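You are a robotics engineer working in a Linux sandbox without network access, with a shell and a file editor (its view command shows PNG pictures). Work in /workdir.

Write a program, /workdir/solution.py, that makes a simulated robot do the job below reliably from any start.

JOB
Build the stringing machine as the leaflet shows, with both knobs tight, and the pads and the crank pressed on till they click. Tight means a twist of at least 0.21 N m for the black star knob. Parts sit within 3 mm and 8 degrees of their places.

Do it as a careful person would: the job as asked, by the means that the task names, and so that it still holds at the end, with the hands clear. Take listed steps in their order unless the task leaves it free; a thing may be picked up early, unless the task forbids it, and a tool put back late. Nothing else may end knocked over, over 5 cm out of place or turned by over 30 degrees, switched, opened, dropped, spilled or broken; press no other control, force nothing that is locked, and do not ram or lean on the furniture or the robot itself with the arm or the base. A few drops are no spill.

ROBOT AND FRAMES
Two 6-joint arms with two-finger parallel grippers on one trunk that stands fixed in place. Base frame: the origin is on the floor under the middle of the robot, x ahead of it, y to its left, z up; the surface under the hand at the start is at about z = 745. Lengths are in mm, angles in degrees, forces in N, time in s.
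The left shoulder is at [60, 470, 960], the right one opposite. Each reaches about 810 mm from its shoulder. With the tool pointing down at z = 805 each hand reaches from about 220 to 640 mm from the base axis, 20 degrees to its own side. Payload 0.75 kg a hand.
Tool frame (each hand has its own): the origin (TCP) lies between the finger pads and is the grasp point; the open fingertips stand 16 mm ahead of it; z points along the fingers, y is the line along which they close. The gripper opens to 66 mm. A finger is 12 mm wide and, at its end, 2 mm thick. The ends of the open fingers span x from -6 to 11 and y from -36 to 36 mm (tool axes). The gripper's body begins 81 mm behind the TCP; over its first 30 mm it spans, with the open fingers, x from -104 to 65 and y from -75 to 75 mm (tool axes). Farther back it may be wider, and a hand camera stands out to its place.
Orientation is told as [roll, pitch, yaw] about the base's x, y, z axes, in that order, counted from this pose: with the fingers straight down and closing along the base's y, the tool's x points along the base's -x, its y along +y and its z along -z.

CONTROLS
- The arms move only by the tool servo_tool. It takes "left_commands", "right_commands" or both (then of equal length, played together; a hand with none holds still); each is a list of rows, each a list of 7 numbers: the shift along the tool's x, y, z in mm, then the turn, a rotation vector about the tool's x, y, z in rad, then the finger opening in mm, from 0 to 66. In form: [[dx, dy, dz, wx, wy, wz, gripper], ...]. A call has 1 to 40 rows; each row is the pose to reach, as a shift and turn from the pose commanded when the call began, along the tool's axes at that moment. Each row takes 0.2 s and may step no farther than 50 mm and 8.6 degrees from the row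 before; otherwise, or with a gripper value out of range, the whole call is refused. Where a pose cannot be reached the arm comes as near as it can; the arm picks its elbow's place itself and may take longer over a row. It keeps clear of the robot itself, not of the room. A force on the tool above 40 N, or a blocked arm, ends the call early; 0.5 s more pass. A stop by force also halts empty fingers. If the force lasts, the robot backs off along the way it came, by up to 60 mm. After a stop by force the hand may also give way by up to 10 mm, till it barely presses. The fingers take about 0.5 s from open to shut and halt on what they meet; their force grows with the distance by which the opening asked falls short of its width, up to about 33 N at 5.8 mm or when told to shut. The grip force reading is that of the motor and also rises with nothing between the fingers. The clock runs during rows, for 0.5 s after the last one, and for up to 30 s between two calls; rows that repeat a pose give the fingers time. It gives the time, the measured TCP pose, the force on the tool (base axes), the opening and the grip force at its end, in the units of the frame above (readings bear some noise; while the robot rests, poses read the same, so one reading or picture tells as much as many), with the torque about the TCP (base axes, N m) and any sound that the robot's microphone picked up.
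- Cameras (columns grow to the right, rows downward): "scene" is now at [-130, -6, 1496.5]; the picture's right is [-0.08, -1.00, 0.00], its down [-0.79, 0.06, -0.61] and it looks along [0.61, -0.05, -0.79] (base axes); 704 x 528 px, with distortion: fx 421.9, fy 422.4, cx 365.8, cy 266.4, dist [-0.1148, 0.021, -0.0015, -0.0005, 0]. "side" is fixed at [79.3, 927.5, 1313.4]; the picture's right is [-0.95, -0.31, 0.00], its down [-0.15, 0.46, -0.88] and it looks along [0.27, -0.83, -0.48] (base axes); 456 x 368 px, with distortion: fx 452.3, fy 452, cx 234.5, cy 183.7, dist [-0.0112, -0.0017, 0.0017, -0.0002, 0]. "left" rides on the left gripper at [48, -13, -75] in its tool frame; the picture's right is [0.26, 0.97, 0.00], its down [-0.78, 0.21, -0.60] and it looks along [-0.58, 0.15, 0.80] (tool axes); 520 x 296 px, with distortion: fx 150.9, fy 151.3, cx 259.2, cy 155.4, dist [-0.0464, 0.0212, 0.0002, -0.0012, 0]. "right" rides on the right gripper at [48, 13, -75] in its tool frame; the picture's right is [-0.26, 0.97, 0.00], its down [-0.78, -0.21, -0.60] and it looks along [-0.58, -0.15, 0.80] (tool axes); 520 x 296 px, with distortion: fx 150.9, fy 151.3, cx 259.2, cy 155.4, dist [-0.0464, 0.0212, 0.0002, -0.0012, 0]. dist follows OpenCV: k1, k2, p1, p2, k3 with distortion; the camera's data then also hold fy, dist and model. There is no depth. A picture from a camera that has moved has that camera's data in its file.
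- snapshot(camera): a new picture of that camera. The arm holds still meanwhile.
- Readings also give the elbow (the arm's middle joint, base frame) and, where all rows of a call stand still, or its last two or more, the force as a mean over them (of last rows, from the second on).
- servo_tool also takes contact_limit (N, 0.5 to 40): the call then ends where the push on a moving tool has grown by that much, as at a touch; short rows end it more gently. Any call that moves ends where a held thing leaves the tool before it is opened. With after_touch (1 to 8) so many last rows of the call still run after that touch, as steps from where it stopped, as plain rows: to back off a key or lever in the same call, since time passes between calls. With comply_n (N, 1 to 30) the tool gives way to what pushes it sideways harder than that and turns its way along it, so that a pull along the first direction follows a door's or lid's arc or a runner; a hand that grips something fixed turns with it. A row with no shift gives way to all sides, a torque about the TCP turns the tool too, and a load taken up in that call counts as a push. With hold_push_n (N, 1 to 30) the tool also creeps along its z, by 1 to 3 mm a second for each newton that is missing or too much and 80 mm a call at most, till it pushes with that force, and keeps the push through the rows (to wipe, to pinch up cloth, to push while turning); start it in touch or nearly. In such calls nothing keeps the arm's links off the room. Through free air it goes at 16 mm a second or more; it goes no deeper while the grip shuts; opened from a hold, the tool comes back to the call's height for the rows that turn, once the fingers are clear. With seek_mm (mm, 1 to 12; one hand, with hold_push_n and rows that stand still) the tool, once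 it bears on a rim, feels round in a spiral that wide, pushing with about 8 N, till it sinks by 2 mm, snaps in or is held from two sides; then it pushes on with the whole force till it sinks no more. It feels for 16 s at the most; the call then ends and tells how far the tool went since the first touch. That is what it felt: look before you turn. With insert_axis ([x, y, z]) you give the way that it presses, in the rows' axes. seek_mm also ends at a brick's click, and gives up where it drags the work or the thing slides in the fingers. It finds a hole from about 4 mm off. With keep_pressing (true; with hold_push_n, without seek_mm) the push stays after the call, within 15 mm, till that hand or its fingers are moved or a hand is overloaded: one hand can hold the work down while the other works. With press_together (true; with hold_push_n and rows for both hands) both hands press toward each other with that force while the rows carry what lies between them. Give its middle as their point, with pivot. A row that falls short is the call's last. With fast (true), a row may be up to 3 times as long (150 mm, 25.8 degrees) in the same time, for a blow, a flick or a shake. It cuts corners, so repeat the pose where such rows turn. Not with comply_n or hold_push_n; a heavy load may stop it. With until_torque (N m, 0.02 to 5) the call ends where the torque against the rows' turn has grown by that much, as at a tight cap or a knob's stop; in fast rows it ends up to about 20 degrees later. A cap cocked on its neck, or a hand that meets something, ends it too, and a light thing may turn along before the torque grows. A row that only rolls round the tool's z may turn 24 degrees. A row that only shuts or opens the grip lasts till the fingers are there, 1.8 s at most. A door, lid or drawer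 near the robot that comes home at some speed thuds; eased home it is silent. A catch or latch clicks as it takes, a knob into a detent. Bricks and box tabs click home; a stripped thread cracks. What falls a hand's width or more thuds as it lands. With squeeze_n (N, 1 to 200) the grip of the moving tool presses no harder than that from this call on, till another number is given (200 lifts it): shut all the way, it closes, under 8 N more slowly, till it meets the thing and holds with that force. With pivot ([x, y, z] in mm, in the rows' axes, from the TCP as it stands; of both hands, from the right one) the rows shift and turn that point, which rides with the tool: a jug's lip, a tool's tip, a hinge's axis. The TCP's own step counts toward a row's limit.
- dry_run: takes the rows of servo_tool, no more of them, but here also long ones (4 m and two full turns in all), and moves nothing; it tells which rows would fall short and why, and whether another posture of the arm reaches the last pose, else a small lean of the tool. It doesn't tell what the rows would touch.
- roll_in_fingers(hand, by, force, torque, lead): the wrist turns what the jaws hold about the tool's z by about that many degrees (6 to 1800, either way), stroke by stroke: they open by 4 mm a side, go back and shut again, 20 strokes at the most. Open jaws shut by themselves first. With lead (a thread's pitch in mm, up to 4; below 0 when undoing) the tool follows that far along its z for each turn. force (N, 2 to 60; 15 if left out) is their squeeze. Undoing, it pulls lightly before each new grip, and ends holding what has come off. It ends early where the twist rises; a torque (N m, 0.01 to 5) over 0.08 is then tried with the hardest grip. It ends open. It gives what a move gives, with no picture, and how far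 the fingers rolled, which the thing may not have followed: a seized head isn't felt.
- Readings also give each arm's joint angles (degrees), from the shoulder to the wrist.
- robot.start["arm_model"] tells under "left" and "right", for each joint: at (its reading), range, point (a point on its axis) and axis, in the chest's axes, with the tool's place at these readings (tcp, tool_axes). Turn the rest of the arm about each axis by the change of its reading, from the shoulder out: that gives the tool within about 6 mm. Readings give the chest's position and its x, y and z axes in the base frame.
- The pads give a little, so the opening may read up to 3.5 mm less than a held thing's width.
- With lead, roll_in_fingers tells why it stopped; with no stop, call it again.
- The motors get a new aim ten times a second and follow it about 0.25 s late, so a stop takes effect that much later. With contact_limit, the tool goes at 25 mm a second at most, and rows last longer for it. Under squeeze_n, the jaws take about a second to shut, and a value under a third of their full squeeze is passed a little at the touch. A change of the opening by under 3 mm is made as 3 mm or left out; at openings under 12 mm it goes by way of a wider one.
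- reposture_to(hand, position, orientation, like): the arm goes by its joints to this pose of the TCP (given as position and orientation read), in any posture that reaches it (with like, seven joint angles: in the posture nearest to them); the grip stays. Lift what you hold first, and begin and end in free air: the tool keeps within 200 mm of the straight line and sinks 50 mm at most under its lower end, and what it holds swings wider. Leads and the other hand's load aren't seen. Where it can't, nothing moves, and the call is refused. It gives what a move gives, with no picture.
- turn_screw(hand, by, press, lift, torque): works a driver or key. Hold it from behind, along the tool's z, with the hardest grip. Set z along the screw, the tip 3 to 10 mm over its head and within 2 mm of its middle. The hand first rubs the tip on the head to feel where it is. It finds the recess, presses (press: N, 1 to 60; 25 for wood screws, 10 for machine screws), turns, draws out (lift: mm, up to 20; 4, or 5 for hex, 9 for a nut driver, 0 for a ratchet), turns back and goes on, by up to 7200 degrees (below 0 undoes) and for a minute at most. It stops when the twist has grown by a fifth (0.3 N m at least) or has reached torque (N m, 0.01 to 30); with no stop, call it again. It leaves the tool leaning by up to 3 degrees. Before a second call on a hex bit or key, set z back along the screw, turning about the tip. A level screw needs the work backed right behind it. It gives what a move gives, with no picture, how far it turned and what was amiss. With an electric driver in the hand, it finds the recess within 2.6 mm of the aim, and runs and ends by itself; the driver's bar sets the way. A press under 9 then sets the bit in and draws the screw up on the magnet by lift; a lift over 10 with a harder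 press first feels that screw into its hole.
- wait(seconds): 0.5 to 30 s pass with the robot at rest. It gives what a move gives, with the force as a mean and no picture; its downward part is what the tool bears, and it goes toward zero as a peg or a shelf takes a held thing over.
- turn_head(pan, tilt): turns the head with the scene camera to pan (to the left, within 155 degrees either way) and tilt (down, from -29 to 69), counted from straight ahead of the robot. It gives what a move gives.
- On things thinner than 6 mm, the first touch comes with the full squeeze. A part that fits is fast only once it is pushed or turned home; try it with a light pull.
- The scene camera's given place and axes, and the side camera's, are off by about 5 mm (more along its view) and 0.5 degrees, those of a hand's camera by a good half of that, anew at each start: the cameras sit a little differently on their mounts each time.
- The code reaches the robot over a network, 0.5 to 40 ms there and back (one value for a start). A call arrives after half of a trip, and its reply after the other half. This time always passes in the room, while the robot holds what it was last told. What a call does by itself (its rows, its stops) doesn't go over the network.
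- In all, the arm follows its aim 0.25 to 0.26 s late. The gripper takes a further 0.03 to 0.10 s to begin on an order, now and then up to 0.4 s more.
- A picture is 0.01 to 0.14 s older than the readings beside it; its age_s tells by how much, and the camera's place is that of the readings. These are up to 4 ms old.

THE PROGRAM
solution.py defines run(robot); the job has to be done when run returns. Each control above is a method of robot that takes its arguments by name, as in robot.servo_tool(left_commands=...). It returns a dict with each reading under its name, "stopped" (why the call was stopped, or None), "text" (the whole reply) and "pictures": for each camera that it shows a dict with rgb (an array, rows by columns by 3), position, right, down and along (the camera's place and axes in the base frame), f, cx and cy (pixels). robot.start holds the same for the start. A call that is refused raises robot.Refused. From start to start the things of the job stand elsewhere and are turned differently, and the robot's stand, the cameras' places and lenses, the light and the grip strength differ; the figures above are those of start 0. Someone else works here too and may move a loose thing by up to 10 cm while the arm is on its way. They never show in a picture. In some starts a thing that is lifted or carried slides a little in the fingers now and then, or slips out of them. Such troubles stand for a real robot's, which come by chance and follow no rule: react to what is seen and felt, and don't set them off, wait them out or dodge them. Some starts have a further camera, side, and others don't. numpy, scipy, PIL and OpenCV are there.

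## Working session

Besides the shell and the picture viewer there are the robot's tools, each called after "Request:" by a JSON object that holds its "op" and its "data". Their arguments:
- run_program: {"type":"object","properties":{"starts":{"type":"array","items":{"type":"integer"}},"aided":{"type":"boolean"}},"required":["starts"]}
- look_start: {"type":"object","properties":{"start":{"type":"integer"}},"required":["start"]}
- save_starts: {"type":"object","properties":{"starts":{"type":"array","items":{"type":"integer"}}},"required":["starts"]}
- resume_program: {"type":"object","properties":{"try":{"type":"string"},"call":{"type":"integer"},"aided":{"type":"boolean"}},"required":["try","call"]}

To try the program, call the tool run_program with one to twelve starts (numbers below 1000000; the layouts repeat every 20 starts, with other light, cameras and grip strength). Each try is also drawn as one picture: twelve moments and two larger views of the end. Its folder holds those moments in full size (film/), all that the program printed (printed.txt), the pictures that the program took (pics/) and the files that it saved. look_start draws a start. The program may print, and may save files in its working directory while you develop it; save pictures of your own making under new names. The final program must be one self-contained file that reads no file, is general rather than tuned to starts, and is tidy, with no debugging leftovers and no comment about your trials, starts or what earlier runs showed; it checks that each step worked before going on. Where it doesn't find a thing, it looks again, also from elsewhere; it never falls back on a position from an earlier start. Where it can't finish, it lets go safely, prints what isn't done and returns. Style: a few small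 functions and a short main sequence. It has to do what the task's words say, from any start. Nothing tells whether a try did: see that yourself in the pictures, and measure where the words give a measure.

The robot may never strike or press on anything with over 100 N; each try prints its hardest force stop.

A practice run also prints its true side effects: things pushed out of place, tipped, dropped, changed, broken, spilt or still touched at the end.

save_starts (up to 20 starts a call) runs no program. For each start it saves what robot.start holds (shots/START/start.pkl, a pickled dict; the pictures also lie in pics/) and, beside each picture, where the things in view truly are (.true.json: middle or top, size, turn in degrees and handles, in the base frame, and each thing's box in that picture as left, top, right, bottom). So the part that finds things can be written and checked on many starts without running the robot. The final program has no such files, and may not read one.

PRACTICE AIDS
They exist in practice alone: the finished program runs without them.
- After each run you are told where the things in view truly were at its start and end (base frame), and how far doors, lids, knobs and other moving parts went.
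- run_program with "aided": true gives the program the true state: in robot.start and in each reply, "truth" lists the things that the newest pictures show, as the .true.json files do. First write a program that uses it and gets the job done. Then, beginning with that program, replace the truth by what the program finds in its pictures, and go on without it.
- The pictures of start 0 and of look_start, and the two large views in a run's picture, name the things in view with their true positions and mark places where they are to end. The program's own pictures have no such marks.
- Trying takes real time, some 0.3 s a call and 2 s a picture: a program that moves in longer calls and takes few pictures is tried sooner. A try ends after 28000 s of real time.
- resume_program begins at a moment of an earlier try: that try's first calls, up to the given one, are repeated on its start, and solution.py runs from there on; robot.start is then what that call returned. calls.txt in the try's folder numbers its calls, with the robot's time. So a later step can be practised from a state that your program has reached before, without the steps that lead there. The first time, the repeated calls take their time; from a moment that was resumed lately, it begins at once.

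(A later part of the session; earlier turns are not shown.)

```bash
cd /workdir && cat src/j_steps.py src/k_hands.py
```

```text
# ---------------------------------------------------------------- the leaflet

PITCH = 1.25
SEATED = 2.6
TIGHT = 0.62  # N m as read, of which up to 0.2 are the joints' friction


class Step:
    """A part's place on the base or on an earlier step's part.

    entries are the heights over its seat at which it meets a tip or a shoulder; play is how far it can turn there.
    """

    def __init__(self, kind, on, at, entries, play=0.5):
        self.kind, self.on, self.at, self.entries, self.play = KINDS[kind], on, at, entries, play
        self.clicks, self.screws = kind in ("pad", "crank"), kind == "knob"
        self.part, self.fast, self.done = None, False, False

    def parent(self, world):
        return self.on.part if self.on else world.base

    def seat(self, world):
        return self.parent(world).pose @ self.at

    def hold(self, world, part, offset):
        """Counts the part as built, at an offset from its seat."""
        self.part, part.parent, part.guess = part, self.parent(world), self.at @ offset
        part.pose = self.seat(world) @ offset
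        part.sure = sureness([0.5, 0.5, 0.05], [0.05, 0.05, self.play])
        world.built.append(part)

    def take_back(self, world):
        """Counts the part as a loose one again."""
        part, self.part = self.part, None
        part.parent, part.sure, part.even, part.inspected = None, None, False, True
        world.built.remove(part)
        world.loose.append(part)

    def side(self, world):
        """The side of the arm that has to do it while the other holds the bar down; 0 if that needs no holding."""
        return np.sign(self.seat(world)[1, 3] - world.base.pose[1, 3]) if self.on else 0


def leaflet():
    bar = Step("bar", None, flat(0, 0, DECK + 12), (24,), 1.5)
    forks = [Step("fork", bar, flat(x, 0, 59, np.pi * (x > 0)), (23, 8), 3) for x in (-POST, POST)]
    return [Step("ring", None, flat(0, 0, DECK), (36,)), bar, Step("pin", None, flat(*BUSH, DECK + 3.7), (22, 8.3)),
            *(Step("tower", bar, flat(x, 0, 14), (68, 53), 3) for x in (-POST, POST)), *forks,
            *(Step("knob", bar, flat(x, 0, 68.2), (14,), 8) for x in (-POST, POST)),
            *(Step("pad", fork, flat(*pin, 9.2), (13,)) for fork in forks[::-1] for pin in FORK_PINS),
            Step("wheel", None, flat(*SPINDLE, DECK + 46), (54, 43.5)),
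            Step("drum", None, flat(*SPINDLE, DECK + 56.2), (44, 33)),
            Step("crank", None, flat(*SPINDLE, DECK + 90), (10,), 3)]


# ---------------------------------------------------------------- taking and setting down


def search(world, spots, views=(), floors=FLOORS):
    find_parts(world, world.cover(spots, views), spots, floors)


def search_for_missing(world):
    """Looks for missing parts round the place where one was last seen, and then all over the table."""
    spots = table_spots(world, True)
    for radius in (130, 260, np.inf):
        near = np.linalg.norm((spots - world.last_seen)[:, :2], axis=1) < radius
        if world.missing() and near.any():
            search(world, spots[near])


def inspect(world, part):
    """Refits a loose part to close pictures, those of a lying pad along its bore; forgets it if it isn't there."""
    bore = part.pose[:3, 2]
    sights = (unit(bore - 0.7 * Z), unit(-bore - 0.7 * Z), -Z) if part.kind.name == "pad" and abs(bore[2]) < 0.7 else [None] * 3
    views = world.look_round(part, sights)
    world.loose.remove(part)
    world.last_seen = part.middle()
    seen = improved(world, part, views) if views else part
    if seen.merit < 0.4:
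        raise Setback(f"the {part.kind.name} is no longer where it was")
    part.pose, part.merit, part.even, part.inspected = seen.pose, seen.merit, seen.even, True
    world.loose.append(part)


def sight(world, arm):
    """Measures how the part lies in the hand. Gives the step from where the arm takes its tool to be to where it is."""
    part, view = arm.held, arm.look()
    world.measure([view], held=[Body(part.shape, view.tool @ arm.in_hand, margin=3)])
    tool = view.pose @ inverse(arm.mount())
    axes, tries = np.kron(np.eye(2), tool[:3, :3]), []
    for slid in (0, -4, 4, -8, 8):
        body = Body(part.shape, shifted(tool @ arm.in_hand, Z * slid), axes @ sureness([2, 0.8, 2], [0.7, 4, 0.7]) @ axes.T)
        fit([view], [body], (), (4, 2.5, 1.5), still=True)
        tries.append((np.divide(*agreement([view], [body])) - (0.06 if slid else 0), body.pose))
    arm.in_hand = inverse(tool) @ max(tries, key=lambda t: t[0])[1]
    return tool @ inverse(view.tool)


def take(world, arm, source, index):
    """Takes and lifts a loose part. False if a look from above asks for a closer look and a new plan."""
    part, grip, width = source.part, source.grips.poses[index[2]], source.grips.widths[index[2]]
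    part.pose, arm.opening = source.poses[index[1]], source.openings[index]
    world.travel(arm, arm.joints_to(backed_off(part.pose @ grip, 60)))
    view = arm.look()
    seen = Part(part.kind, part.pose)
    seen.sure = sureness([2, 2, 0.05], [0.05, 0.05, 3]) if part.even else sureness(1, 2)
    fit([view], [seen], world.things([part]), (3, 2, 1.5), still=True)
    world.loose.remove(part)
    there = merit(world, seen, [view])
    world.loose.append(part)
    if there < (0.15 if part.inspected else 0.4):
        part.inspected, part.merit = False, 0.0
        return False
    part.pose, world.last_seen = seen.pose, seen.middle()
    tool = part.pose @ grip
    start = backed_off(tool, np.clip(carry(part.pose, part.shape.corners)[:, 2].max() - tool[2, 3] + 22, 10, 30))
    world.loose.remove(part)
    arm.slide_to(start)
    arm.settle(start, 1.2)
    if not arm.slide_to(tool, 0.25) or arm.above(tool) > 3.5:
        raise Setback(f"the fingers didn't get down to the {part.kind.name}")
    arm.fingers_to(0)
    if not width - 6.5 < arm.gap < width + 4.5:
        raise Setback(f"the fingers closed to {arm.gap:.0f} mm on the {part.kind.name}")
    off = gap_between(inverse(arm.tool()) @ part.pose, inverse(grip))
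    arm.held, arm.in_hand, arm.width = part, nudged(inverse(grip), off * [1, 0, 1, 0, 1, 0]), arm.gap
    arm.load = 7.0 if part.kind.name == "bar" else 0.0
    arm.slide_to(shifted(arm.tool(), Z * 55))
    return True


def hover(world, arm, place, height):
    """Brings the held part to rest at a height over its place, which is a function as that place is measured anew.

    Gives the tool pose that has the part in its place.
    """
    world.travel(arm, arm.joints_to(shifted(place() @ inverse(arm.in_hand), Z * (height + 16))))
    world.last_seen = place()[:3, 3]
    tool = inverse(sight(world, arm)) @ place() @ inverse(arm.in_hand)
    if leeway(arm.joints_to(tool)) < -4 or world.room(hand_at(tool, arm.gap)[:1], (), 3) < 2:
        raise Setback(f"the {arm.held.kind.name} has shifted too far in the hand")
    arm.slide_to(shifted(tool, Z * (height + 5)))
    arm.settle(shifted(tool, Z * height), 0.9)
    return tool


def let_go(world, arm, rise):
    part, arm.held, arm.load = arm.held, None, 0.0
    wide = min(arm.width + 20, OPEN)
    arm.fingers_to(wide if clearance(hand_at(arm.tool(), wide), world.loose, 4) > 3 else min(arm.width + 11, OPEN))
    arm.slide_to(backed_off(arm.tool(), rise))
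    return part


def put(world, arm, at):
    tool = hover(world, arm, lambda: at, 18)
    arm.slide_to(shifted(tool, -Z * 1.5), 0.2)
    part = let_go(world, arm, 45)
    part.pose, part.merit, part.even, part.inspected = at, 0.0, True, False
    world.loose.append(part)


def put_aside(world, arm):
    """Sets what the hand holds on a free spot that suits the way it is held, or else back where it was taken."""
    grips = Grips(arm.held.shape, [(inverse(arm.in_hand), arm.width + 2, 0.0)], -np.inf)
    stops = stops_for(world, arm.held, arm.tool()[:3, 3], side=arm.side, grips=grips)
    for stop in sorted(stops, key=lambda stop: stop.costs.min()):
        with contextlib.suppress(Setback):
            return put(world, arm, stop.poses[stop.best()[1]])
    return put(world, arm, arm.held.pose)


def fetch(world, kind, side, goal_for, before_last):
    """Takes a part of the kind in a grip that suits its goal, setting it down on the way where that is needed.

    Gives the arm and the pose that the part is to have.
    """
    parts = sorted((part for part in world.loose if part.kind is kind), key=lambda part: -side * part.middle()[1])
    for _ in range(10):
        if not parts:
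            break
        part = parts[0]
        if not (part.plain() or part.inspected):
            inspect(world, part)
        goal = goal_for(part)
        legs = next_leg(world, part, goal)[1]
        if not legs:
            parts.pop(0)
            continue
        source, target, hand, grip = legs[0]
        arm, at = world.arms[hand], target.poses[target.choice(hand, grip)[1]]
        before_last(target is goal)
        if take(world, arm, source, source.choice(hand, grip)):
            if target is goal:
                return arm, at
            put(world, arm, at)
    raise Setback(f"no {kind.name} could be taken")


def touch(world, arm, tool):
    """Sets the shut fingertips down at the pose."""
    arm.opening = 0.0
    world.travel(arm, arm.joints_to(drawn_back(tool, 40)))
    arm.slide_to(shifted(tool, Z * 12))
    arm.settle(shifted(tool, Z * 7), 1.5)
    arm.slide_to(shifted(tool, -Z * 2), 0.2)


def hold_down(world, arm, tool):
    if tool is not None and not arm.pressing:
        touch(world, arm, tool)
        arm.pressing, world.other_hand = 20.0, hand_at(arm.tool(), 0)
        arm.bear_down(arm.pressing)


def let_up(world):
    for arm in world.arms:
        if arm.pressing:
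            arm.slide_to(shifted(arm.tool(), Z * 12), 0.25)
            arm.pressing, world.other_hand = 0.0, []
            arm.slide_to(drawn_back(arm.tool(), 30))
```

```bash
cd /workdir && cat src/l_build.py dbg.py
```

```text
# ---------------------------------------------------------------- building


def helping(world, step):
    """The arm that holds the bar down during a step, its pose for that if it has one, and its hand there."""
    side = step.side(world)
    arm = world.arms[int(side > 0)]
    tool = holding_pose(world, arm, step.seat(world)[:3, 3]) if side else None
    return arm, tool, [] if tool is None else hand_at(tool, 0)


def lower(arm, tool, step):
    """Lowers the held part past each of the step's entries, feeling for the way where it catches."""
    for entry in step.entries:
        if arm.above(tool) > entry - 3:
            arm.slide_to(shifted(tool, Z * (entry - 7)), 0.15)
        if arm.above(tool) > entry - 3:
            arm.seek(6)
            if arm.above(tool) > entry - 3:
                return False
            tool = pose(np.r_[arm.tool()[:2, 3], tool[2, 3]], tool[:3, :3])
    if not step.screws and arm.above(tool) > 2:
        arm.slide_to(shifted(tool, -Z), 0.18)
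    return step.screws or arm.above(tool) < 5


def press(arm, limit):
    """Pushes down harder and harder till something clicks, and takes the push off again."""
    start = arm.aim
    while not arm.clicked and arm.reading("contact_force")[2] < limit and abs(arm.aim - start).max() < 8 * DEG:
        if not arm.bear_down(3):
            break
    arm.follow([arm.joints], 0.2)
    return arm.clicked


def mount(world, step):
    """Fetches a part and sets it in the step's place."""
    helper, holding, beside = helping(world, step)
    side, seat, top = step.side(world), step.seat(world), step.entries[0]
    arm, at = fetch(world, step.kind, side, lambda part: Station(world, part, seat, top + 22, False, side, beside),
                    lambda last: hold_down(world, helper, holding) if last else let_up(world))
    like, arm.clicked = inverse(seat) @ at, False
    for _ in range(3):
        tool = hover(world, arm, lambda: step.seat(world) @ like, top + 6)
        if lower(arm, tool, step):
            break
        arm.slide_to(shifted(arm.tool(), Z * (top + 16 - arm.above(tool))), 0.25)
    else:
        raise Setback(f"the {step.kind.name} doesn't go on")
    step.fast = press(arm, 30) if step.clicks else not step.screws
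    step.hold(world, let_go(world, arm, top + 22), like if step.screws else np.eye(4))
    let_up(world)


def gauge(world, step):
    """Looks at the step's place and gives the part's height over its seat; raises Setback if it isn't there."""
    part = step.part
    views = world.look_round(part)
    world.measure(views, [part])
    world.built.remove(part)
    tries = []
    turns = {"knob": (0, 20, 40), "bar": range(-24, 25, 3), "fork": (-4, 0, 4)}.get(step.kind.name, (0,))
    for height, turn in itertools.product((0, 3.5, 7.5, *step.entries), turns):
        trial = Part(step.kind, step.seat(world) @ flat(0, 0, height, turn * DEG))
        trial.sure = sureness([0.7, 0.7, 3], [1, 1, step.play])
        fit(views, [trial], world.things(), (3, 2, 1.5), still=True)
        tries.append((merit(world, trial, views) - height / 400, trial.pose))
    share, seen = max(tries, key=lambda t: t[0])
    world.last_seen, found = part.middle(), inverse(step.seat(world)) @ seen
    if share < 0.25:
        step.part = None
        raise Setback(f"the {step.kind.name} isn't in its place")
    step.hold(world, part, flat(0, 0, found[2, 3] * (found[2, 3] > SEATED), yaw_of(found)))
    world.measure(views)
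    return found[2, 3]


def push_home(world, step):
    """Presses the part down with the shut fingertips."""
    part, side = step.part, step.side(world)
    helper, holding, beside = helping(world, step)
    spot = carry(part.pose, [8 * (step.kind.name == "crank"), 0, part.shape.hulls[0][:, 2].max()])
    arm = helper.other if side else world.nearer_arm(spot)
    tool = poke_at(world, arm, spot, beside)[1]
    if tool is None:
        raise Setback(f"no hand can press the {step.kind.name}")
    hold_down(world, helper, holding)
    arm.clicked = False
    touch(world, arm, tool)
    step.fast |= press(arm, 35 if step.clicks else 16)
    arm.slide_to(drawn_back(arm.tool(), 35))
    let_up(world)


def tighten(arm, strokes, height):
    """Turns on in small steps from where the knob began to resist. Tells if the twist rose enough."""
    start, gap = strokes.angle(arm.tool()), arm.gap
    for angle in np.arange(start, start + strokes.SPARE, 1.5):
        step = arm.joints_to(strokes.tool(angle + 1.5, height)) - arm.joints_to(strokes.tool(angle, height))
        arm.send([arm.aim + step] * 2)
        twist = arm.reading("ft_torque")[2]
        if (twist > TIGHT and angle > start + 4) or (twist > 0.45 and arm.gap > gap + 1.2):
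            return True
    return False


def screw_down(world, step, height):
    """Turns the knob down stroke by stroke till it is tight."""
    helper, holding, beside = helping(world, step)
    arm, knob = helper.other, step.part
    strokes = plan_strokes(world, arm, knob, step.seat(world), beside)
    hold_down(world, helper, holding)
    arm.opening = strokes.OPENING
    world.travel(arm, arm.joints_to(strokes.tool(0, 45)))
    view = arm.look()
    world.measure([view])
    strokes.seat = shifted(strokes.seat, (view.guess @ inverse(view.pose) @ step.seat(world) - strokes.seat)[:3, 3])
    arm.slide_to(strokes.tool(0, height))
    for _ in range(int((height / PITCH + 2) * 360 / strokes.span)):
        arm.settle(strokes.tool(0, height), 1.5)
        arm.fingers_to(0)
        if not 22 < arm.gap < 35:
            raise Setback("the fingers missed the knob")
        turned = arm.send(arm.aims_for(arm.joints_to(strokes.arc(0, strokes.span, height - 1.5)[1:])), until_torque=0.25)
        step.fast = not turned and tighten(arm, strokes, height)
        angle = strokes.angle(arm.tool())
        height = max(height - PITCH * angle / 360, 0)
        arm.fingers_to(strokes.OPENING)
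        if step.fast:
            break
        if arm.adrift:
            arm.jump_to(arm.joints)
        arm.follow(arm.joints_to(strokes.arc(angle, 0, height + 1)), 1.3)
    arm.slide_to(shifted(arm.tool(), Z * 35))
    let_up(world)


def recover(world):
    """Frees both hands and finds what has gone missing."""
    for arm in world.arms:
        if not (arm.held or arm.pressing) and world.room(hand_at(arm.tool(), arm.gap), world.boards, 15) < 15 or arm.tool()[2, 3] < 810:
            arm.fingers_to(arm.opening if arm.held else min(max(arm.opening, arm.gap + 9), OPEN))
            arm.slide_to(backed_off(arm.tool(), 45))
    let_up(world)
    for arm in world.arms:
        if arm.held:
            put_aside(world, arm)
    search_for_missing(world)


def persist(world, action, *arguments):
    """Repeats an action, recovering from each setback, till it tells that it has worked."""
    troubled = False
    for _ in range(10):
        try:
            if troubled:
                recover(world)
            troubled = False
            if action(world, *arguments):
                return True
        except (Setback, world.robot.Refused) as trouble:
            print(f"trying again: {trouble}")
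            troubled = True
    return False


def advance(world, step):
    """Does what a step still needs. True once the part is seen in its place and is fast."""
    if step.part is None:
        mount(world, step)
    height = gauge(world, step)
    if step.fast and height < SEATED:
        return True
    if step.screws and height < 11:
        screw_down(world, step, height)
    elif step.kind.name in ("pin", "pad", "crank") and height < step.entries[0] - 3:
        push_home(world, step)
    else:
        step.take_back(world)
    return False


def straighten(world, steps):
    """Takes the play out of the bar's heading by closing the fingers round it, or round a fork's tail."""
    bar, forks = steps[1], [step.part for step in steps if step.kind.name == "fork" and step.part]
    gauge(world, bar)
    askew = yaw_of(inverse(bar.seat(world)) @ bar.part.pose)
    if abs(askew) < 0.5 * DEG:
        return True
    error = bar.part.pose @ flat(0, 0, 0, -askew) @ inverse(bar.part.pose)
    grips = Grips(FORK, grip_at((-29, 0, 4.6), Y, 28, (4,))) if forks else Grips(BAR, grip_at((110, 0, 7), Y, 48, (4,), 0, BOTH))
    stations = [Station(world, part, part.pose, 40, True, grips=grips) for part in forks or [bar.part]]
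    station = min(stations, key=lambda station: station.costs.min())
    index = station.best()
    arm, tool, width = world.arms[index[0]], station.tools[index[1:]], grips.widths[0]
    arm.opening = width + 18
    world.travel(arm, arm.joints_to(shifted(tool, Z * 40)))
    view = arm.look()
    world.measure([view])
    as_read = view.guess @ inverse(view.pose)
    arm.slide_to(as_read @ tool, 0.25)
    arm.slide_to(as_read @ error @ tool, 0.1)
    arm.settle(as_read @ error @ tool, 0.7)
    for opening in (width + 8, width + 4, width, width + 18):
        arm.fingers_to(opening)
    arm.slide_to(shifted(arm.tool(), Z * 40))
    return False


def survey(world):
    views = world.get_bearings()
    world.last_seen = world.base.pose[:3, 3]
    search(world, table_spots(world), views, FLOORS[:2])
    search_for_missing(world)


def build(world, steps):
    for step in steps:
        if step.kind.name == "pin":
            persist(world, straighten, steps)
        step.done = persist(world, advance, step)
        if not step.done:
            return
    persist(world, straighten, steps)
    steps[2].done = persist(world, advance, steps[2])


def run(robot):
    world, steps = World(robot), leaflet()
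    try:
        survey(world)
        build(world, steps)
    except (Setback, robot.Refused) as trouble:
        print(f"giving up: {trouble}")
    for arm in world.arms:
        world.park(arm)
    undone = [step.kind.name for step in steps if not step.done]
    print(f"not done: {', '.join(undone)}" if undone else "the stringing machine is built")

# ======== development harness (not part of the final program)
import pickle,time,builtins,traceback
np.set_printoptions(precision=1,suppress=True,linewidth=200)
RESUME=None
TR=open('trace.txt','w');VIEWS=[];D=[1,1,1,57.3,57.3,57.3];G={}
NAMES={'white bearing ring':'ring','turntable bar':'bar','yellow lock pin':'pin','black tower':'tower','support fork':'fork','toothed wheel':'wheel','green string drum':'drum','black star knob':'knob','red side pad':'pad','winding crank':'crank'}
class Spy:
    def __init__(s,r): s.r=r;s.start=r.start;s.Refused=r.Refused;s.n=RESUME[1] if RESUME else 0;s.t=0;s.truth=[];s.np=0
    def __getattr__(s,n):
        f=getattr(s.r,n)
        def g(**k):
            s.n+=1
            try: rep=f(**k)
            except s.Refused as e: s.n-=1;tr('REFUSED',n,e);raise
            s.t=rep.get('t',s.t);s.truth=rep.get('truth',s.truth) if n=='snapshot' else s.truth
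            ex=[l.replace('the commanded pose is now the measured one','').replace('tool went since the first touch','').replace('it sank and bears again, or is held from two sides','sank').replace('stopped in row','stop')[:130] for l in rep['text'].split('\n') if not l.startswith(('t:','left','right','chest','head','stops so far'))]
            if ex and n!='snapshot': tr('   >',*ex)
            return rep
        return g
def tr(*a): builtins.print('%d/%.0f'%(G['r'].n,G['r'].t),*a,file=TR,flush=True)
def print(*a): builtins.print(G['r'].n,*a);tr('PRINT',*a)
def lean(t): return int(np.degrees(np.arccos(np.clip(-t[2,2],-1,1))))
def truth(name,near):
    w=G['w'];off=w.furniture[0].pose[:3,3]*[1,1,0];ts=[t for t in G['r'].truth if NAMES.get(t['name'])==name]
    if not ts: return ''
    t=min(ts,key=lambda t:np.linalg.norm(t['centre']+off-near));return 'T%s y%.0f t%.0f'%(t['centre']+off-near,t['yaw'],t['tilt'])
def wrap(owner,name,after):
    f=globals()[name] if owner is None else getattr(owner,name)
    def g(*a,**k):
        pre=after.pre(*a) if hasattr(after,'pre') else None
        r=f(*a,**k);after(r,*a,**({'pre':pre} if hasattr(after,'pre') else {}));return r
    globals().__setitem__(name,g) if owner is None else setattr(owner,name,g)
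def F(a): return 'F%s'%np.array(a.reading('contact_force'))
def snapshot_world(w): return dict(loose=[(p.kind.name,p.pose,p.merit,p.even,p.inspected) for p in w.loose],built=[(p.kind.name,p.pose) for p in w.built],held=[(a.held.kind.name,a.in_hand) if a.held else None for a in w.arms])
def _look(v,a): VIEWS.append((G['r'].n,a.name,v,snapshot_world(G['w'])))
wrap(Arm,'look',_look)
CALLS=[]
def _play(r,a,*x):
    for b in (a,a.other): CALLS.append((G['r'].n,b.side,b is a,b.adrift,b.load,b.aim,b.joints,np.r_[b.reading('contact_force'),b.reading('ft_torque')],b.reading('joint angles')))
wrap(Arm,'play',_play)
wrap(None,'merit',lambda r,*a:(G.__setitem__('m',r),G.setdefault('ms',[]).append(r)))
wrap(None,'take',lambda r,w,a,s,i:tr('take',s.part.kind.name,a.name,r,'merit %.2f lean %d open %d gap %.1f'%(G['m'],lean(s.tools[i[1:]]),s.openings[i],a.gap),s.part.middle()))
wrap(None,'inspect',lambda r,w,p:tr('inspect',p.kind.name,'%.2f'%p.merit,p.even,p.middle(),p.pose[:3,2],truth(p.kind.name,p.middle())))
def _sight(r,w,a,pre): tr(' sight in_hand',gap_between(a.in_hand,pre)*D,'view',gap_between(r@a.tool(),a.tool())*D);VIEWS[-1][3].update(snapshot_world(w))
_sight.pre=lambda w,a:a.in_hand
wrap(None,'sight',_sight)
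wrap(None,'hover',lambda r,w,a,p,h:tr(' hover lean',lean(r),gap_between(a.tool(),shifted(r,Z*h))*D))
wrap(None,'lower',lambda r,a,t,s:tr(' lower',r,gap_between(a.tool(),t)*D,F(a)))
wrap(None,'press',lambda r,a,l:tr(' press',r,F(a)))
wrap(Arm,'bear_down',lambda r,a,f:tr('  bear',a.name,f,F(a)) if f>5 or a.clicked or a.reading('contact_force')[2]>24 else None)
wrap(None,'put',lambda r,w,a,at:tr('put',at[:3,3],at[:3,2]))
def _gauge(r,w,s,pre): tr('gauge',s.kind.name,'%.1f'%r,gap_between(inverse(s.seat(w))@s.part.pose,np.eye(4))*D,'m %.2f'%max(G['ms'][pre:]),truth(s.kind.name,s.part.middle()));VIEWS[-1][3].update(snapshot_world(w));VIEWS[-2][3].update(snapshot_world(w))
_gauge.pre=lambda *a:len(G.get('ms',[]))
wrap(None,'gauge',_gauge)
wrap(None,'tighten',lambda r,a,s,h:tr(' tighten',r,'h %.1f'%h,'M %.2f'%a.reading('ft_torque')[2],'gap',a.gap,'angle %.0f'%s.angle(a.tool())))
wrap(None,'plan_strokes',lambda r,*a:tr('strokes',r.span,lean(r.grip)))
wrap(None,'straighten',lambda r,w,s:tr('straighten',r))
wrap(None,'find_parts',lambda r,w,v,s,f:tr('found',len(v),'views',[(p.kind.name,*p.middle().round().astype(int).tolist(),round(float(p.merit),2)) for p in w.loose if p.views and p.views[0] in v],'missing',[k.name for k in w.missing()]))
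def save_state(w,steps):
    d=dict(base=w.base.pose,boards=[b.pose for b in w.boards],fur=[b.pose for b in w.furniture],last=w.last_seen,arms=[{k:getattr(a,k) for k in ('errors','picture_offset','aim','trim','way','opening','adrift')} for a in w.arms],
           steps=[(s.fast,s.done,(s.part.pose,s.part.guess) if s.part else None) for s in steps],**snapshot_world(w))
    pickle.dump(d,open('state_%d.pkl'%G['r'].n,'wb'))
def load_state(w,steps,fn):
    d=pickle.load(open(fn,'rb'));w.base=Body(BASE,d['base']);w.boards=[Body(BOARDS[s],p) for s,p in zip((1,-1),d['boards'])];w.furniture=[Body(s,p) for s,p in zip((PLATE,LEAFLET),d['fur'])];w.last_seen=d['last']
    for a,e in zip(w.arms,d['arms']): a.__dict__.update(e)
    for n,p,m,e,i in d['loose']: q=Part(KINDS[n],p);q.merit,q.even,q.inspected=m,e,i;w.loose.append(q)
    for s,(f,dn,p) in zip(steps,d['steps']):
        s.fast,s.done=f,dn
        if p: s.hold(w,Part(s.kind,p[0]),inverse(s.at)@p[1]);s.part.pose=p[0]
_persist,_leaflet,_World,_survey,_run=persist,leaflet,World,survey,run
def persist(w,action,*a):
    if action is advance and a[0].done and a[0].kind.name!='pin': return True
    if RESUME and G['steps'][3].done and not G['steps'][-1].done and (action is straighten or a[0].kind.name=='pin'): return True
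    save_state(w,G['steps']);tr('=====',a[0].kind.name if action is advance else 'straighten');return _persist(w,action,*a)
def leaflet(): G['steps']=_leaflet();return G['steps']
def World(r): G['w']=_World(r);return G['w']
def survey(w):
    if RESUME: load_state(w,G['steps'],'/workdir/runs/%s/state_%d.pkl'%RESUME)
    else: _survey(w)
def run(robot):
    r=G['r']=Spy(robot);t0=time.time()
    if RESUME: r.start=dict(r.start,pictures={h:{'position':[0,0,0]} for h in ('left','right')})
    try: _run(r)
    except Exception: tr(traceback.format_exc());raise
    finally:
        w=G['w'];pickle.dump(dict(base=w.base and w.base.pose,boards=[b.pose for b in w.boards],fur=[b.pose for b in w.furniture],calls=CALLS,errors=[a.errors for a in w.arms],views=[dict(n=n,hand=h,pose=v.pose,tool=v.tool,gap=v.gap,joints=v.joints,told=v.told,**s) for n,h,v,s in VIEWS]),open('views.pkl','wb'))
        builtins.print('calls',r.n,'robot %.0f s'%r.t,'real %.0f s'%(time.time()-t0))
```

```bash
cd /workdir && cat src/e_arm.py src/g_world.py src/h_kinds.py
```

```text
# ---------------------------------------------------------------- an arm that learns its own errors

OPEN = 66.0
FRICTION = np.array([0.3, 0.55, 0.4, 0.15, 0.15, 0.25]) * DEG
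STIFFNESS = np.array([75, 220, 210, 55, 92, 55])
ERROR_SPREADS = np.r_[[2.5 * DEG] * 6, 9, 9, 7, [0.5 * DEG] * 3, [2.5] * 3, [0.4 * DEG] * 3]


class Setback(Exception):
    """A step did not work out and has to be tried anew."""


def sag(side, joints, load=0.0):
    """How far the soft joints give way under the arm's own weight and a load in N."""
    tool, axes, points = chain(side, joints)
    out = (points - points[0])[:, :2] @ [np.cos(joints[0]), -side * np.sin(joints[0])]
    torques = (np.cross(tool[:3, 3] - points, -Z * load) * axes).sum(1) / 1000
    return np.array([0, out[4] / 400, (out[4] - out[2]) / 545, 0, 0, 0]) * DEG + torques / STIFFNESS


class Arm:
    """One arm. Tool poses are true ones, in the frame in which the table and the machine's base are placed.

    errors holds the joints' offsets, the step of the arm's foot and the step of the camera on its mount.
    """

    def __init__(self, robot, name):
        self.robot, self.name, self.side = robot, name, 1 if name == "left" else -1
        self.errors = np.zeros(18)
        self.opening, self.way, self.trim = OPEN, np.ones(6), np.zeros(6)
        self.held, self.in_hand, self.width, self.load, self.other = None, None, 0.0, 0.0, None
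        self.pressing, self.adrift, self.clicked = 0.0, False, False
        self.note(robot.start)
        self.aim = self.joints
        camera = chain(self.side, self.joints)[0] @ camera_mount(self.side)
        self.picture_offset = np.array(robot.start["pictures"][name]["position"]) - camera[:3, 3]

    def note(self, reply):
        self.reply = reply
        self.joints = joints_for(self.side, pose_as_read(self.reading("position"), self.reading("orientation")))
        self.gap = self.reading("finger_gap")
        self.clicked |= bool(re.search("heard:.*(snap|click)", reply["text"]))

    def reading(self, what):
        return self.reply[f"{self.name}_{what}"]

    def foot(self):
        place = pose(shoulder(self.side))
        return nudged(place, self.errors[6:12]) @ inverse(place)

    def mount(self):
        return nudged(camera_mount(self.side), self.errors[12:])

    def tool(self, joints=None):
        return self.foot() @ chain(self.side, (self.joints if joints is None else joints) + self.errors[:6])[0]

    def joints_to(self, tool):
        return joints_for(self.side, inverse(self.foot()) @ tool) - self.errors[:6]

    def camera_steps(self, joints):
        """The camera's pose, and its step (6 x 18) for each of the errors."""
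        tool = self.tool(joints)
        camera = tool @ self.mount()
        foot = levered(camera[:3, 3] - shoulder(self.side))
        turns = joint_steps(self.side, joints + self.errors[:6], camera[:3, 3] - self.errors[6:9])
        return camera, np.c_[turns, foot, np.kron(np.eye(2), tool[:3, :3])]

    def look(self):
        view = View(self.robot.snapshot(camera=self.name)["pictures"][self.name])
        view.joints = joints_for(self.side, shifted(view.told, -self.picture_offset) @ inverse(camera_mount(self.side)))
        view.gap = self.gap
        self.place_view(view)
        return view

    def place_view(self, view, rest=np.zeros(6)):
        """Sets the view's pose by what the arm has learnt, but for the step in rest."""
        view.tool = self.tool(view.joints)
        view.guess, view.sure = view.tool @ self.mount(), sureness(0.4, 0.12)
        view.pose = nudged(view.guess, rest)
        view.blockers = [Body(FINGERS[s], view.tool @ pose((0, s * view.gap / 2, 0)), margin=2.5) for s in (1, -1)]

    def correct(self, step, views):
        self.errors = self.errors + step
        for view in views:
            self.place_view(view, gap_between(view.pose, view.guess))

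    def send(self, aims, **options):
        """Commands the joint angles in aims one after the other, with rows put in where a step is too long."""
        path = [self.aim]
        for aim in aims:
            step = gap_between(chain(self.side, aim)[0], chain(self.side, path[-1])[0])
            count = int(max(np.linalg.norm(step[:3]) / 44, np.linalg.norm(step[3:]) / (8 * DEG))) + 1
            path += list(np.linspace(path[-1], aim, count + 1)[1:])
        for first in range(1, len(path), 40):
            stopped = self.play(path[first:first + 40], options)
            if stopped:
                break
        if self.held and self.gap < self.width - 6:
            name, self.held, self.load = self.held.kind.name, None, 0.0
            raise Setback(f"the {name} slipped out of the {self.name} hand")
        return not stopped

    def play(self, aims, options):
        """One call of servo_tool. A stop takes the commands of both arms back to where the arms are."""
        steps = [inverse(chain(self.side, self.aim)[0]) @ chain(self.side, aim)[0] for aim in aims]
        rows = [[*map(float, np.r_[step[:3, 3], spin_of(step), self.opening])] for step in steps]
        reply = self.robot.servo_tool(**{f"{self.name}_commands": rows}, **options)
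        self.aim = aims[-1]
        for arm in (self, self.other):
            arm.note(reply)
            if reply["stopped"] or (arm is self and "hold_push_n" in options):
                arm.aim, arm.trim, arm.adrift = arm.joints - sag(arm.side, arm.joints, arm.load), np.zeros(6), True
        if reply["stopped"] and self.other.pressing and not self.pressing:
            self.other.bear_down(self.other.pressing)
            self.note(reply)
        return reply["stopped"]

    def aims_for(self, path):
        """Commands that lead the joints along the path in spite of sag and friction."""
        aims, last = [], self.joints
        for joints in path:
            moving = abs(joints - last) > 0.2 * DEG
            self.way, last = np.where(moving, np.sign(joints - last), self.way), np.where(moving, joints, last)
            aims.append(joints - sag(self.side, joints, self.load) + self.trim + FRICTION * self.way)
        return aims

    def follow(self, corners, pace=1.0):
        """Goes through the joint angles in corners, gently at both ends. False if it was stopped."""
        corners = np.array([self.joints, *corners])
        lengths = [max(abs(b - a).max() / (6 * DEG), abs(b - a).sum() / (7 * DEG),
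                       np.linalg.norm(gap_between(self.tool(b), self.tool(a))[:3]) / 32, 1e-3)
                   for a, b in zip(corners, corners[1:])]
        marks = np.r_[0, np.cumsum(lengths)] / pace
        count = int(np.ceil(marks[-1])) + 2
        speeds = np.minimum(1, np.minimum(np.arange(count) + 1, count - np.arange(count)) / 2.5)
        times = np.cumsum(speeds) / speeds.sum() * marks[-1]
        return self.send(self.aims_for(np.array([np.interp(times, marks, column) for column in corners.T]).T))

    def slide_to(self, tool, pace=0.4):
        """Moves the tool in a straight line."""
        here = self.tool()
        step = gap_between(tool, here)
        count = int(np.linalg.norm(step[:3]) / 25) + 1
        return self.follow([self.joints_to(nudged(here, step * (k + 1) / count)) for k in range(count)], pace)

    def settle(self, tool, within=1.0):
        """Backs off a little and comes again from above till the tool rests at the pose."""
        goal = self.joints_to(tool)
        way = np.where(goal - self.joints_to(shifted(tool, Z * 10)) < -0.05 * DEG, -1, 1)
        for _ in range(6):
            if np.linalg.norm(gap_between(self.tool(), tool) * [1, 1, 0.6, 40, 40, 40]) < within:
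                return
            error = goal - self.joints
            self.trim = self.trim + error * np.where(abs(error) > 0.35 * DEG, 0.8, 0.4)
            self.send(self.aims_for([goal - way * DEG * back for back in (0.7, 0.7, 0.45, 0.2, 0.0)]))

    def above(self, tool):
        """How far the tool is over the pose."""
        return self.tool()[2, 3] - tool[2, 3]

    def jump_to(self, joints):
        """Goes by the joints in free air, which also makes the commanded pose known again."""
        self.aim, self.trim, self.adrift = joints - sag(self.side, joints, self.load), np.zeros(6), False
        tool = chain(self.side, self.aim)[0]
        turns = Rotation.from_matrix(tool[:3, :3] @ POINTING_DOWN).as_euler("xyz", degrees=True)
        self.note(self.robot.reposture_to(hand=self.name, position=tool[:3, 3].tolist(), orientation=turns.tolist(),
                                          like=np.insert(self.aim / DEG, 2, 0).tolist()))

    def fingers_to(self, opening):
        self.opening = opening
        self.send([self.aim] * 2)

    def bear_down(self, force):
        """From a touch, builds up a straight downward push with the spring of the joints."""
        steps = [sag(self.side, self.joints, share * force) - sag(self.side, self.joints) for share in (0.2, 0.45, 0.7, 0.9, 1, 1)]
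        return self.send([self.aim + step for step in steps])

    def seek(self, force, width=4):
        return self.send([self.aim] * 3, hold_push_n=force, seek_mm=width, insert_axis=(-self.tool()[2, :3]).tolist())


# ---------------------------------------------------------------- the workplace and moves through it


def hand_at(tool, opening):
    return [Body(HOUSING, tool)] + [Body(FINGERS[s], tool @ pose((0, s * opening / 2, 0))) for s in (1, -1)]


class World:
    """The arms, the fixed things, and the parts as far as they have been seen."""

    def __init__(self, robot):
        self.robot, self.arms = robot, [Arm(robot, "left"), Arm(robot, "right")]
        self.base, self.boards, self.furniture, self.loose, self.built = None, [], [], [], []
        self.other_hand, self.last_seen = [], None
        self.arms[0].other, self.arms[1].other = self.arms[::-1]

    def things(self, without=()):
        return [b for b in (self.base, *self.boards, *self.loose, *self.built) if b not in without]

    def nearer_arm(self, spot):
        return min(self.arms, key=lambda arm: np.linalg.norm(spot - shoulder(arm.side)))

    def lacking(self, kind):
        return kind.count - sum(part.kind is kind for part in self.loose + self.built)

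    def missing(self):
        return [kind for kind in KINDS.values() if self.lacking(kind) and len(kind.grips.poses)]

    def ground(self, points):
        """The height of the table, the board or the base under each point."""
        heights = np.full(len(points), TABLE)
        for body in (*self.boards, self.base):
            slab, local = body.shape.hulls[0], carry(inverse(body.pose), points)
            heights[((local > slab.min(0)) & (local < slab.max(0)))[:, :2].all(1)] = TABLE + slab[:, 2].max()
        return heights

    def room(self, bodies, without=(), within=25.0):
        """The least gap between the bodies and everything else."""
        lowest = min(carry(body.pose, body.shape.corners)[:, 2].min() for body in bodies)
        return clearance(bodies, self.things(without) + self.furniture + self.other_hand, min(within, lowest - TABLE))

    def moving_with(self, arm, tool):
        return hand_at(tool, arm.opening) + ([Body(arm.held.shape, tool @ arm.in_hand)] if arm.held else [])

    def raised(self, arm, joints, by):
        """The joint angles with the wrist swung up about the shoulder."""
        angle = by / np.linalg.norm(chain(arm.side, joints)[2][4] - shoulder(arm.side))
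        lifted = joints + np.array([0, -angle, 0, 0, angle * np.cos(joints[3]), 0])
        return np.clip(lifted, JOINT_RANGE[0] + 7 * DEG, JOINT_RANGE[1] - 7 * DEG)

    def route_room(self, arm, corners, enough):
        least = enough
        for a, b in zip(corners, corners[1:]):
            count = int(abs(b - a).sum() / (5 * DEG)) + 2
            for k in range(1, count):
                least = self.room(self.moving_with(arm, arm.tool(a + (b - a) * k / count)), (), least)
        return least

    def travel(self, arm, goal):
        """Takes the arm to the joint angles in goal by the lowest route that keeps clear."""
        if not (arm.other.held or arm.other.pressing):
            self.park(arm.other)
        if arm.adrift:
            arm.jump_to(arm.joints)
        ends = [self.room(self.moving_with(arm, arm.tool(joints)), (), 28) for joints in (arm.joints, goal)]
        best = None
        for height in (0, 930, 980, 1040, 1100, 1170):
            corners = [self.raised(arm, joints, height - arm.tool(joints)[2, 3])
                       for joints in (arm.joints, goal) if arm.tool(joints)[2, 3] < height] + [goal]
            room = self.route_room(arm, [arm.joints, *corners], min(ends))
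            if best is None or room > best[0] + 1:
                best = room, corners
            if room >= min(ends) - 1:
                break
        if best[0] < min(ends[0] - 2, 3):
            raise Setback(f"the {arm.name} arm has no clear way")
        if not arm.follow(best[1], 0.7 if arm.held else 1.0):
            raise Setback(f"the {arm.name} arm was stopped on its way")
        if abs(arm.joints - goal).max() > 2.5 * DEG:
            arm.jump_to(goal)

    def park(self, arm):
        if abs(arm.joints - parked(arm.side)).max() > 10 * DEG:
            if arm.adrift:
                arm.jump_to(arm.joints)
            arm.follow([self.raised(arm, arm.joints, max(0.0, 1010 - arm.tool()[2, 3])), parked(arm.side)])

    def look_at(self, arm, spot, distance=170, earlier=(), wanted=None, without=()):
        """Takes a hand picture of the spot, along the wanted sight or from another side than the earlier views."""
        others = [unit(spot - view.pose[:3, 3]) for view in earlier]
        choices = []
        for out, aside, roll, far in itertools.product(range(-30, 61, 15), (-36, -18, 0, 18, 36), range(-150, 151, 50), (0, 50)):
            tool = looking(arm, spot, hand_axes(arm, spot, out, aside, roll), distance + far)
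            joints = in_reach(arm, tool)
            if joints is not None:
                eye = carry(tool, camera_mount(arm.side)[:3, 3])
                sight = unit(spot - eye)
                cost = abs(joints - arm.joints).max() * 0.3 + far / 60 + 4 * max(0, 0.8 + sight[2])
                cost += sum(12 * max(0, sight @ other - 0.78) for other in others)
                choices.append((cost + (0 if wanted is None else 12 * (1 - sight @ wanted)), joints, tool, eye))
        screens = [b for b in self.things(without) + self.furniture + self.other_hand
                   if b.shape.distance(carry(inverse(b.pose), [spot]), 12) >= 12]
        for _, joints, tool, eye in sorted(choices, key=lambda choice: choice[0]):
            blocked = any(b.shape.hides(carry(inverse(b.pose), eye), carry(inverse(b.pose), [spot]), 4)[0] for b in screens)
            if not blocked and self.room(self.moving_with(arm, tool)) > 18:
                self.travel(arm, joints)
                return arm.look()
        raise Setback(f"the {arm.name} hand can't look at {spot.round()}")

    def look_round(self, part, sights=(None, None)):
        """Close pictures of a part from several sides."""
        arm, views = self.nearer_arm(part.middle()), []
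        arm.opening = OPEN
        for wanted in sights:
            with contextlib.suppress(Setback):
                views.append(self.look_at(arm, part.middle(), 150 + min(part.shape.radius, 80), views, wanted, [part]))
        return views

    def measure(self, views, without=(), held=()):
        """Sets the views and the built parts right by each other."""
        for view in views:
            view.sure = sureness(0.7, 0.15)
            view.blockers += self.other_hand
        fit(views, self.things([*self.loose, *without]), [*self.loose, *without, *held], (4, 2.5, 1.5))

    def cover(self, spots, views=()):
        """Adds hand pictures to the views till each spot has been seen twice from near by."""
        views = list(views)
        for arm in self.arms:
            open_spots = spots[(spots[:, 1] - self.base.pose[1, 3] + 40) * arm.side > 0]
            while True:
                open_spots = open_spots[sum((view.shows(open_spots) for view in views), np.zeros(len(open_spots))) < 2]
                if not len(open_spots):
                    break
                near = np.linalg.norm(open_spots[:, None] - open_spots, axis=2) < 90
                best = np.argmax(near.sum(1) - np.linalg.norm(open_spots - arm.tool()[:3, 3], axis=1) / 100)
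                with contextlib.suppress(Setback):
                    views.append(self.look_at(arm, open_spots[best], 250, wanted=-Z))
                open_spots = np.delete(open_spots, best, 0)
        return views

    def scene(self, pan=0):
        """A picture from the head with the arms out of the way, set right by the base and the boards."""
        self.robot.turn_head(pan=pan, tilt=52)
        view = View(self.robot.snapshot(camera="scene")["pictures"]["scene"])
        if self.base:
            view.sure, view.blockers = sureness(5, 0.5), self.furniture[:1]
            fit([view], [self.base, *self.boards], (), (5, 3, 2, 1.5))
        return view

    def get_bearings(self):
        """Finds the base and the boards and calibrates both arms. Gives the pictures taken."""
        for arm in self.arms:
            arm.jump_to(parked(arm.side))
        for pan in (0, 15, -15, 30, -30):
            view = self.scene(pan)
            self.base = find_base(view)
            if self.base:
                break
        else:
            raise Setback("the machine's base is not to be seen")
        self.boards = find_boards(view, self.base)
        views = []
        for arm in self.arms:
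            taken = []
            for turn in (0, 25, -25):
                taken += calibration_views(arm, self.base, turn)
                self.park(arm)
                if calibrate(arm, taken, self.base, self.boards):
                    break
            else:
                raise Setback(f"the {arm.name} camera's pictures don't fit the base")
            views += taken
        for board in self.boards:
            board.sure = None
        foot = (self.arms[0].errors[6:9] + self.arms[1].errors[6:9]) / 2
        self.furniture = [Body(PLATE, pose(foot)), Body(LEAFLET, self.base.pose)]
        return views


def table_spots(world, deck=False, spacing=50):
    """Spots over the boards, the table round them and, if asked, the machine's deck, where parts may lie."""
    spots = carry(world.base.pose, [(x, y, 15) for x in range(-440, 580, spacing) for y in range(-270, 200, spacing)
                                    if x < -165 or x > 275 or y < (150 if deck else -70)])
    return spots[spots[:, 0] > world.furniture[0].pose[0, 3] + 205]


# ---------------------------------------------------------------- kinds of parts and where to take them

PAD_MIDDLE = 2.0
FINGER_TIP = 16.0


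def grip_at(spot, across, width, depths, cost=0.0, flips=(1,), middle=PAD_MIDDLE):
    """Grips (tool pose in the part's frame, width, cost) that close across a spot, coming from all sides."""
    across = np.array(across, float)
    for flip, angle, (rank, depth) in itertools.product(flips, range(0, 360, 10), enumerate(depths)):
        along = spin(across * angle * DEG) @ -Z
        axes = np.array([np.cross(across * flip, along), across * flip, along]).T
        yield pose(spot - axes @ [middle, 0, FINGER_TIP - depth], axes), width, cost + 0.7 * rank


class Grips:
    """Those of the grips that leave the hand clear of the shape."""

    def __init__(self, shape, grips, room=1.5):
        own = [Body(shape, np.eye(4))]
        grips = [grip for grip in grips if clearance(hand_at(grip[0], grip[1] + 9), own, 3) > room]
        self.poses, self.widths, self.costs = (np.array([grip[k] for grip in grips]) for k in range(3))


class Kind:
    """turns is how many times the part looks the same in a full turn; rests are the other ways that it can lie.

    paint gives its colour and the number of the solid that has it.
    """

    def __init__(self, name, shape, count, paint, turns, grips, rests=()):
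        self.name, self.shape, self.count, self.turns, self.rests = name, shape, count, turns, [np.eye(3), *rests]
        self.grips = Grips(shape, itertools.chain(*grips))
        self.reversible = name in ("ring", "tower", "wheel", "drum")
        self.likes = np.array([flat(0, 0, 0, 2 * np.pi * k / turns) for k in range(turns)])
        self.colour, (planes, middle, radius) = paint[0], shape.solids[paint[1]]
        points = middle + np.random.default_rng(0).uniform(-radius - 8, radius + 8, (40000, 3))
        depth = (points @ planes[:, :3].T + planes[:, 3]).max(1)
        self.core, self.halo = points[depth < -2][:30], points[(depth > 5) & (depth < 8)][:50]


ROUND, BOTH = 24, (1, -1)
RED, YELLOW, GREEN, BLACK, PALE, BROWN = range(6)
ON_SIDE, ON_HEAD = spin(Y * 90 * DEG), spin(Y * 180 * DEG)
KINDS = {kind.name: kind for kind in (
    Kind("bar", BAR, 1, (PALE, 0), 2, [grip_at((0, 0, 7), Y, 48, (5, 3.5, 2))]),
    Kind("fork", FORK, 2, (PALE, 0), 1, [grip_at((-8, 0, 4.6), X, 56, (3, 1.5), 0, BOTH),
                                         grip_at((-29, 0, 4.6), Y, 28, (3, 1.5), 12, BOTH)]),
    Kind("wheel", WHEEL, 1, (YELLOW, 0), ROUND, [grip_at((0, 0, 5), Y, 55, (3.5, 2, 0.5))]),
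    Kind("ring", RING, 1, (PALE, 0), ROUND, [grip_at((0, 0, 6), Y, 54, (4, 2.5, 1))]),
    Kind("tower", TOWER, 2, (BLACK, 0), 4, [grip_at((0, 0, 27), Y, 40, (12, 8))], [ON_SIDE]),
    Kind("drum", DRUM, 1, (GREEN, 1), ROUND, [grip_at((0, 0, 17), Y, 44, (15, 12))], [ON_SIDE]),
    Kind("crank", CRANK, 1, (BLACK, 2), 1,
         [grip_at((0, 0, 6), Y, 22, (4, 2.5), 0, BOTH), grip_at((50, 0, 26), X, 16, (7, 5, 3), 30, BOTH),
          grip_at((50, 0, 26), Y, 16, (7,), 30, BOTH)], [spin(X * 90 * DEG), spin(X * -90 * DEG)]),
    Kind("knob", KNOB, 2, (BLACK, 0), 6, [grip_at((0, 0, 15), Y, 28, (9, 6)), grip_at((0, 0, 15), X, 32, (9, 6), 6)],
         [ON_SIDE @ spin(Z * 90 * DEG), ON_HEAD]),
    Kind("pin", PIN, 1, (YELLOW, 0), ROUND, [grip_at((0, 0, 32), Y, 20, (9, 7, 4))], [ON_SIDE, ON_HEAD]),
    Kind("pad", PAD, 4, (RED, 0), ROUND, [grip_at((0, 0, 11), Y, 18, (7, 5, 3))], [ON_SIDE, ON_HEAD]),
    Kind("holder", HOLDER, 1, (BROWN, 0), ROUND, []))}


class Part(Body):
    def __init__(self, kind, at):
        super().__init__(kind.shape, at)
        self.kind, self.views, self.merit, self.even, self.inspected = kind, [], 0.0, True, False

    def plain(self):
        """Whether it was clearly seen to stand upright."""
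        return self.merit > 0.55 and self.even and self.pose[2, 2] > 0.99

    def middle(self):
        return carry(self.pose, self.shape.middle)
```

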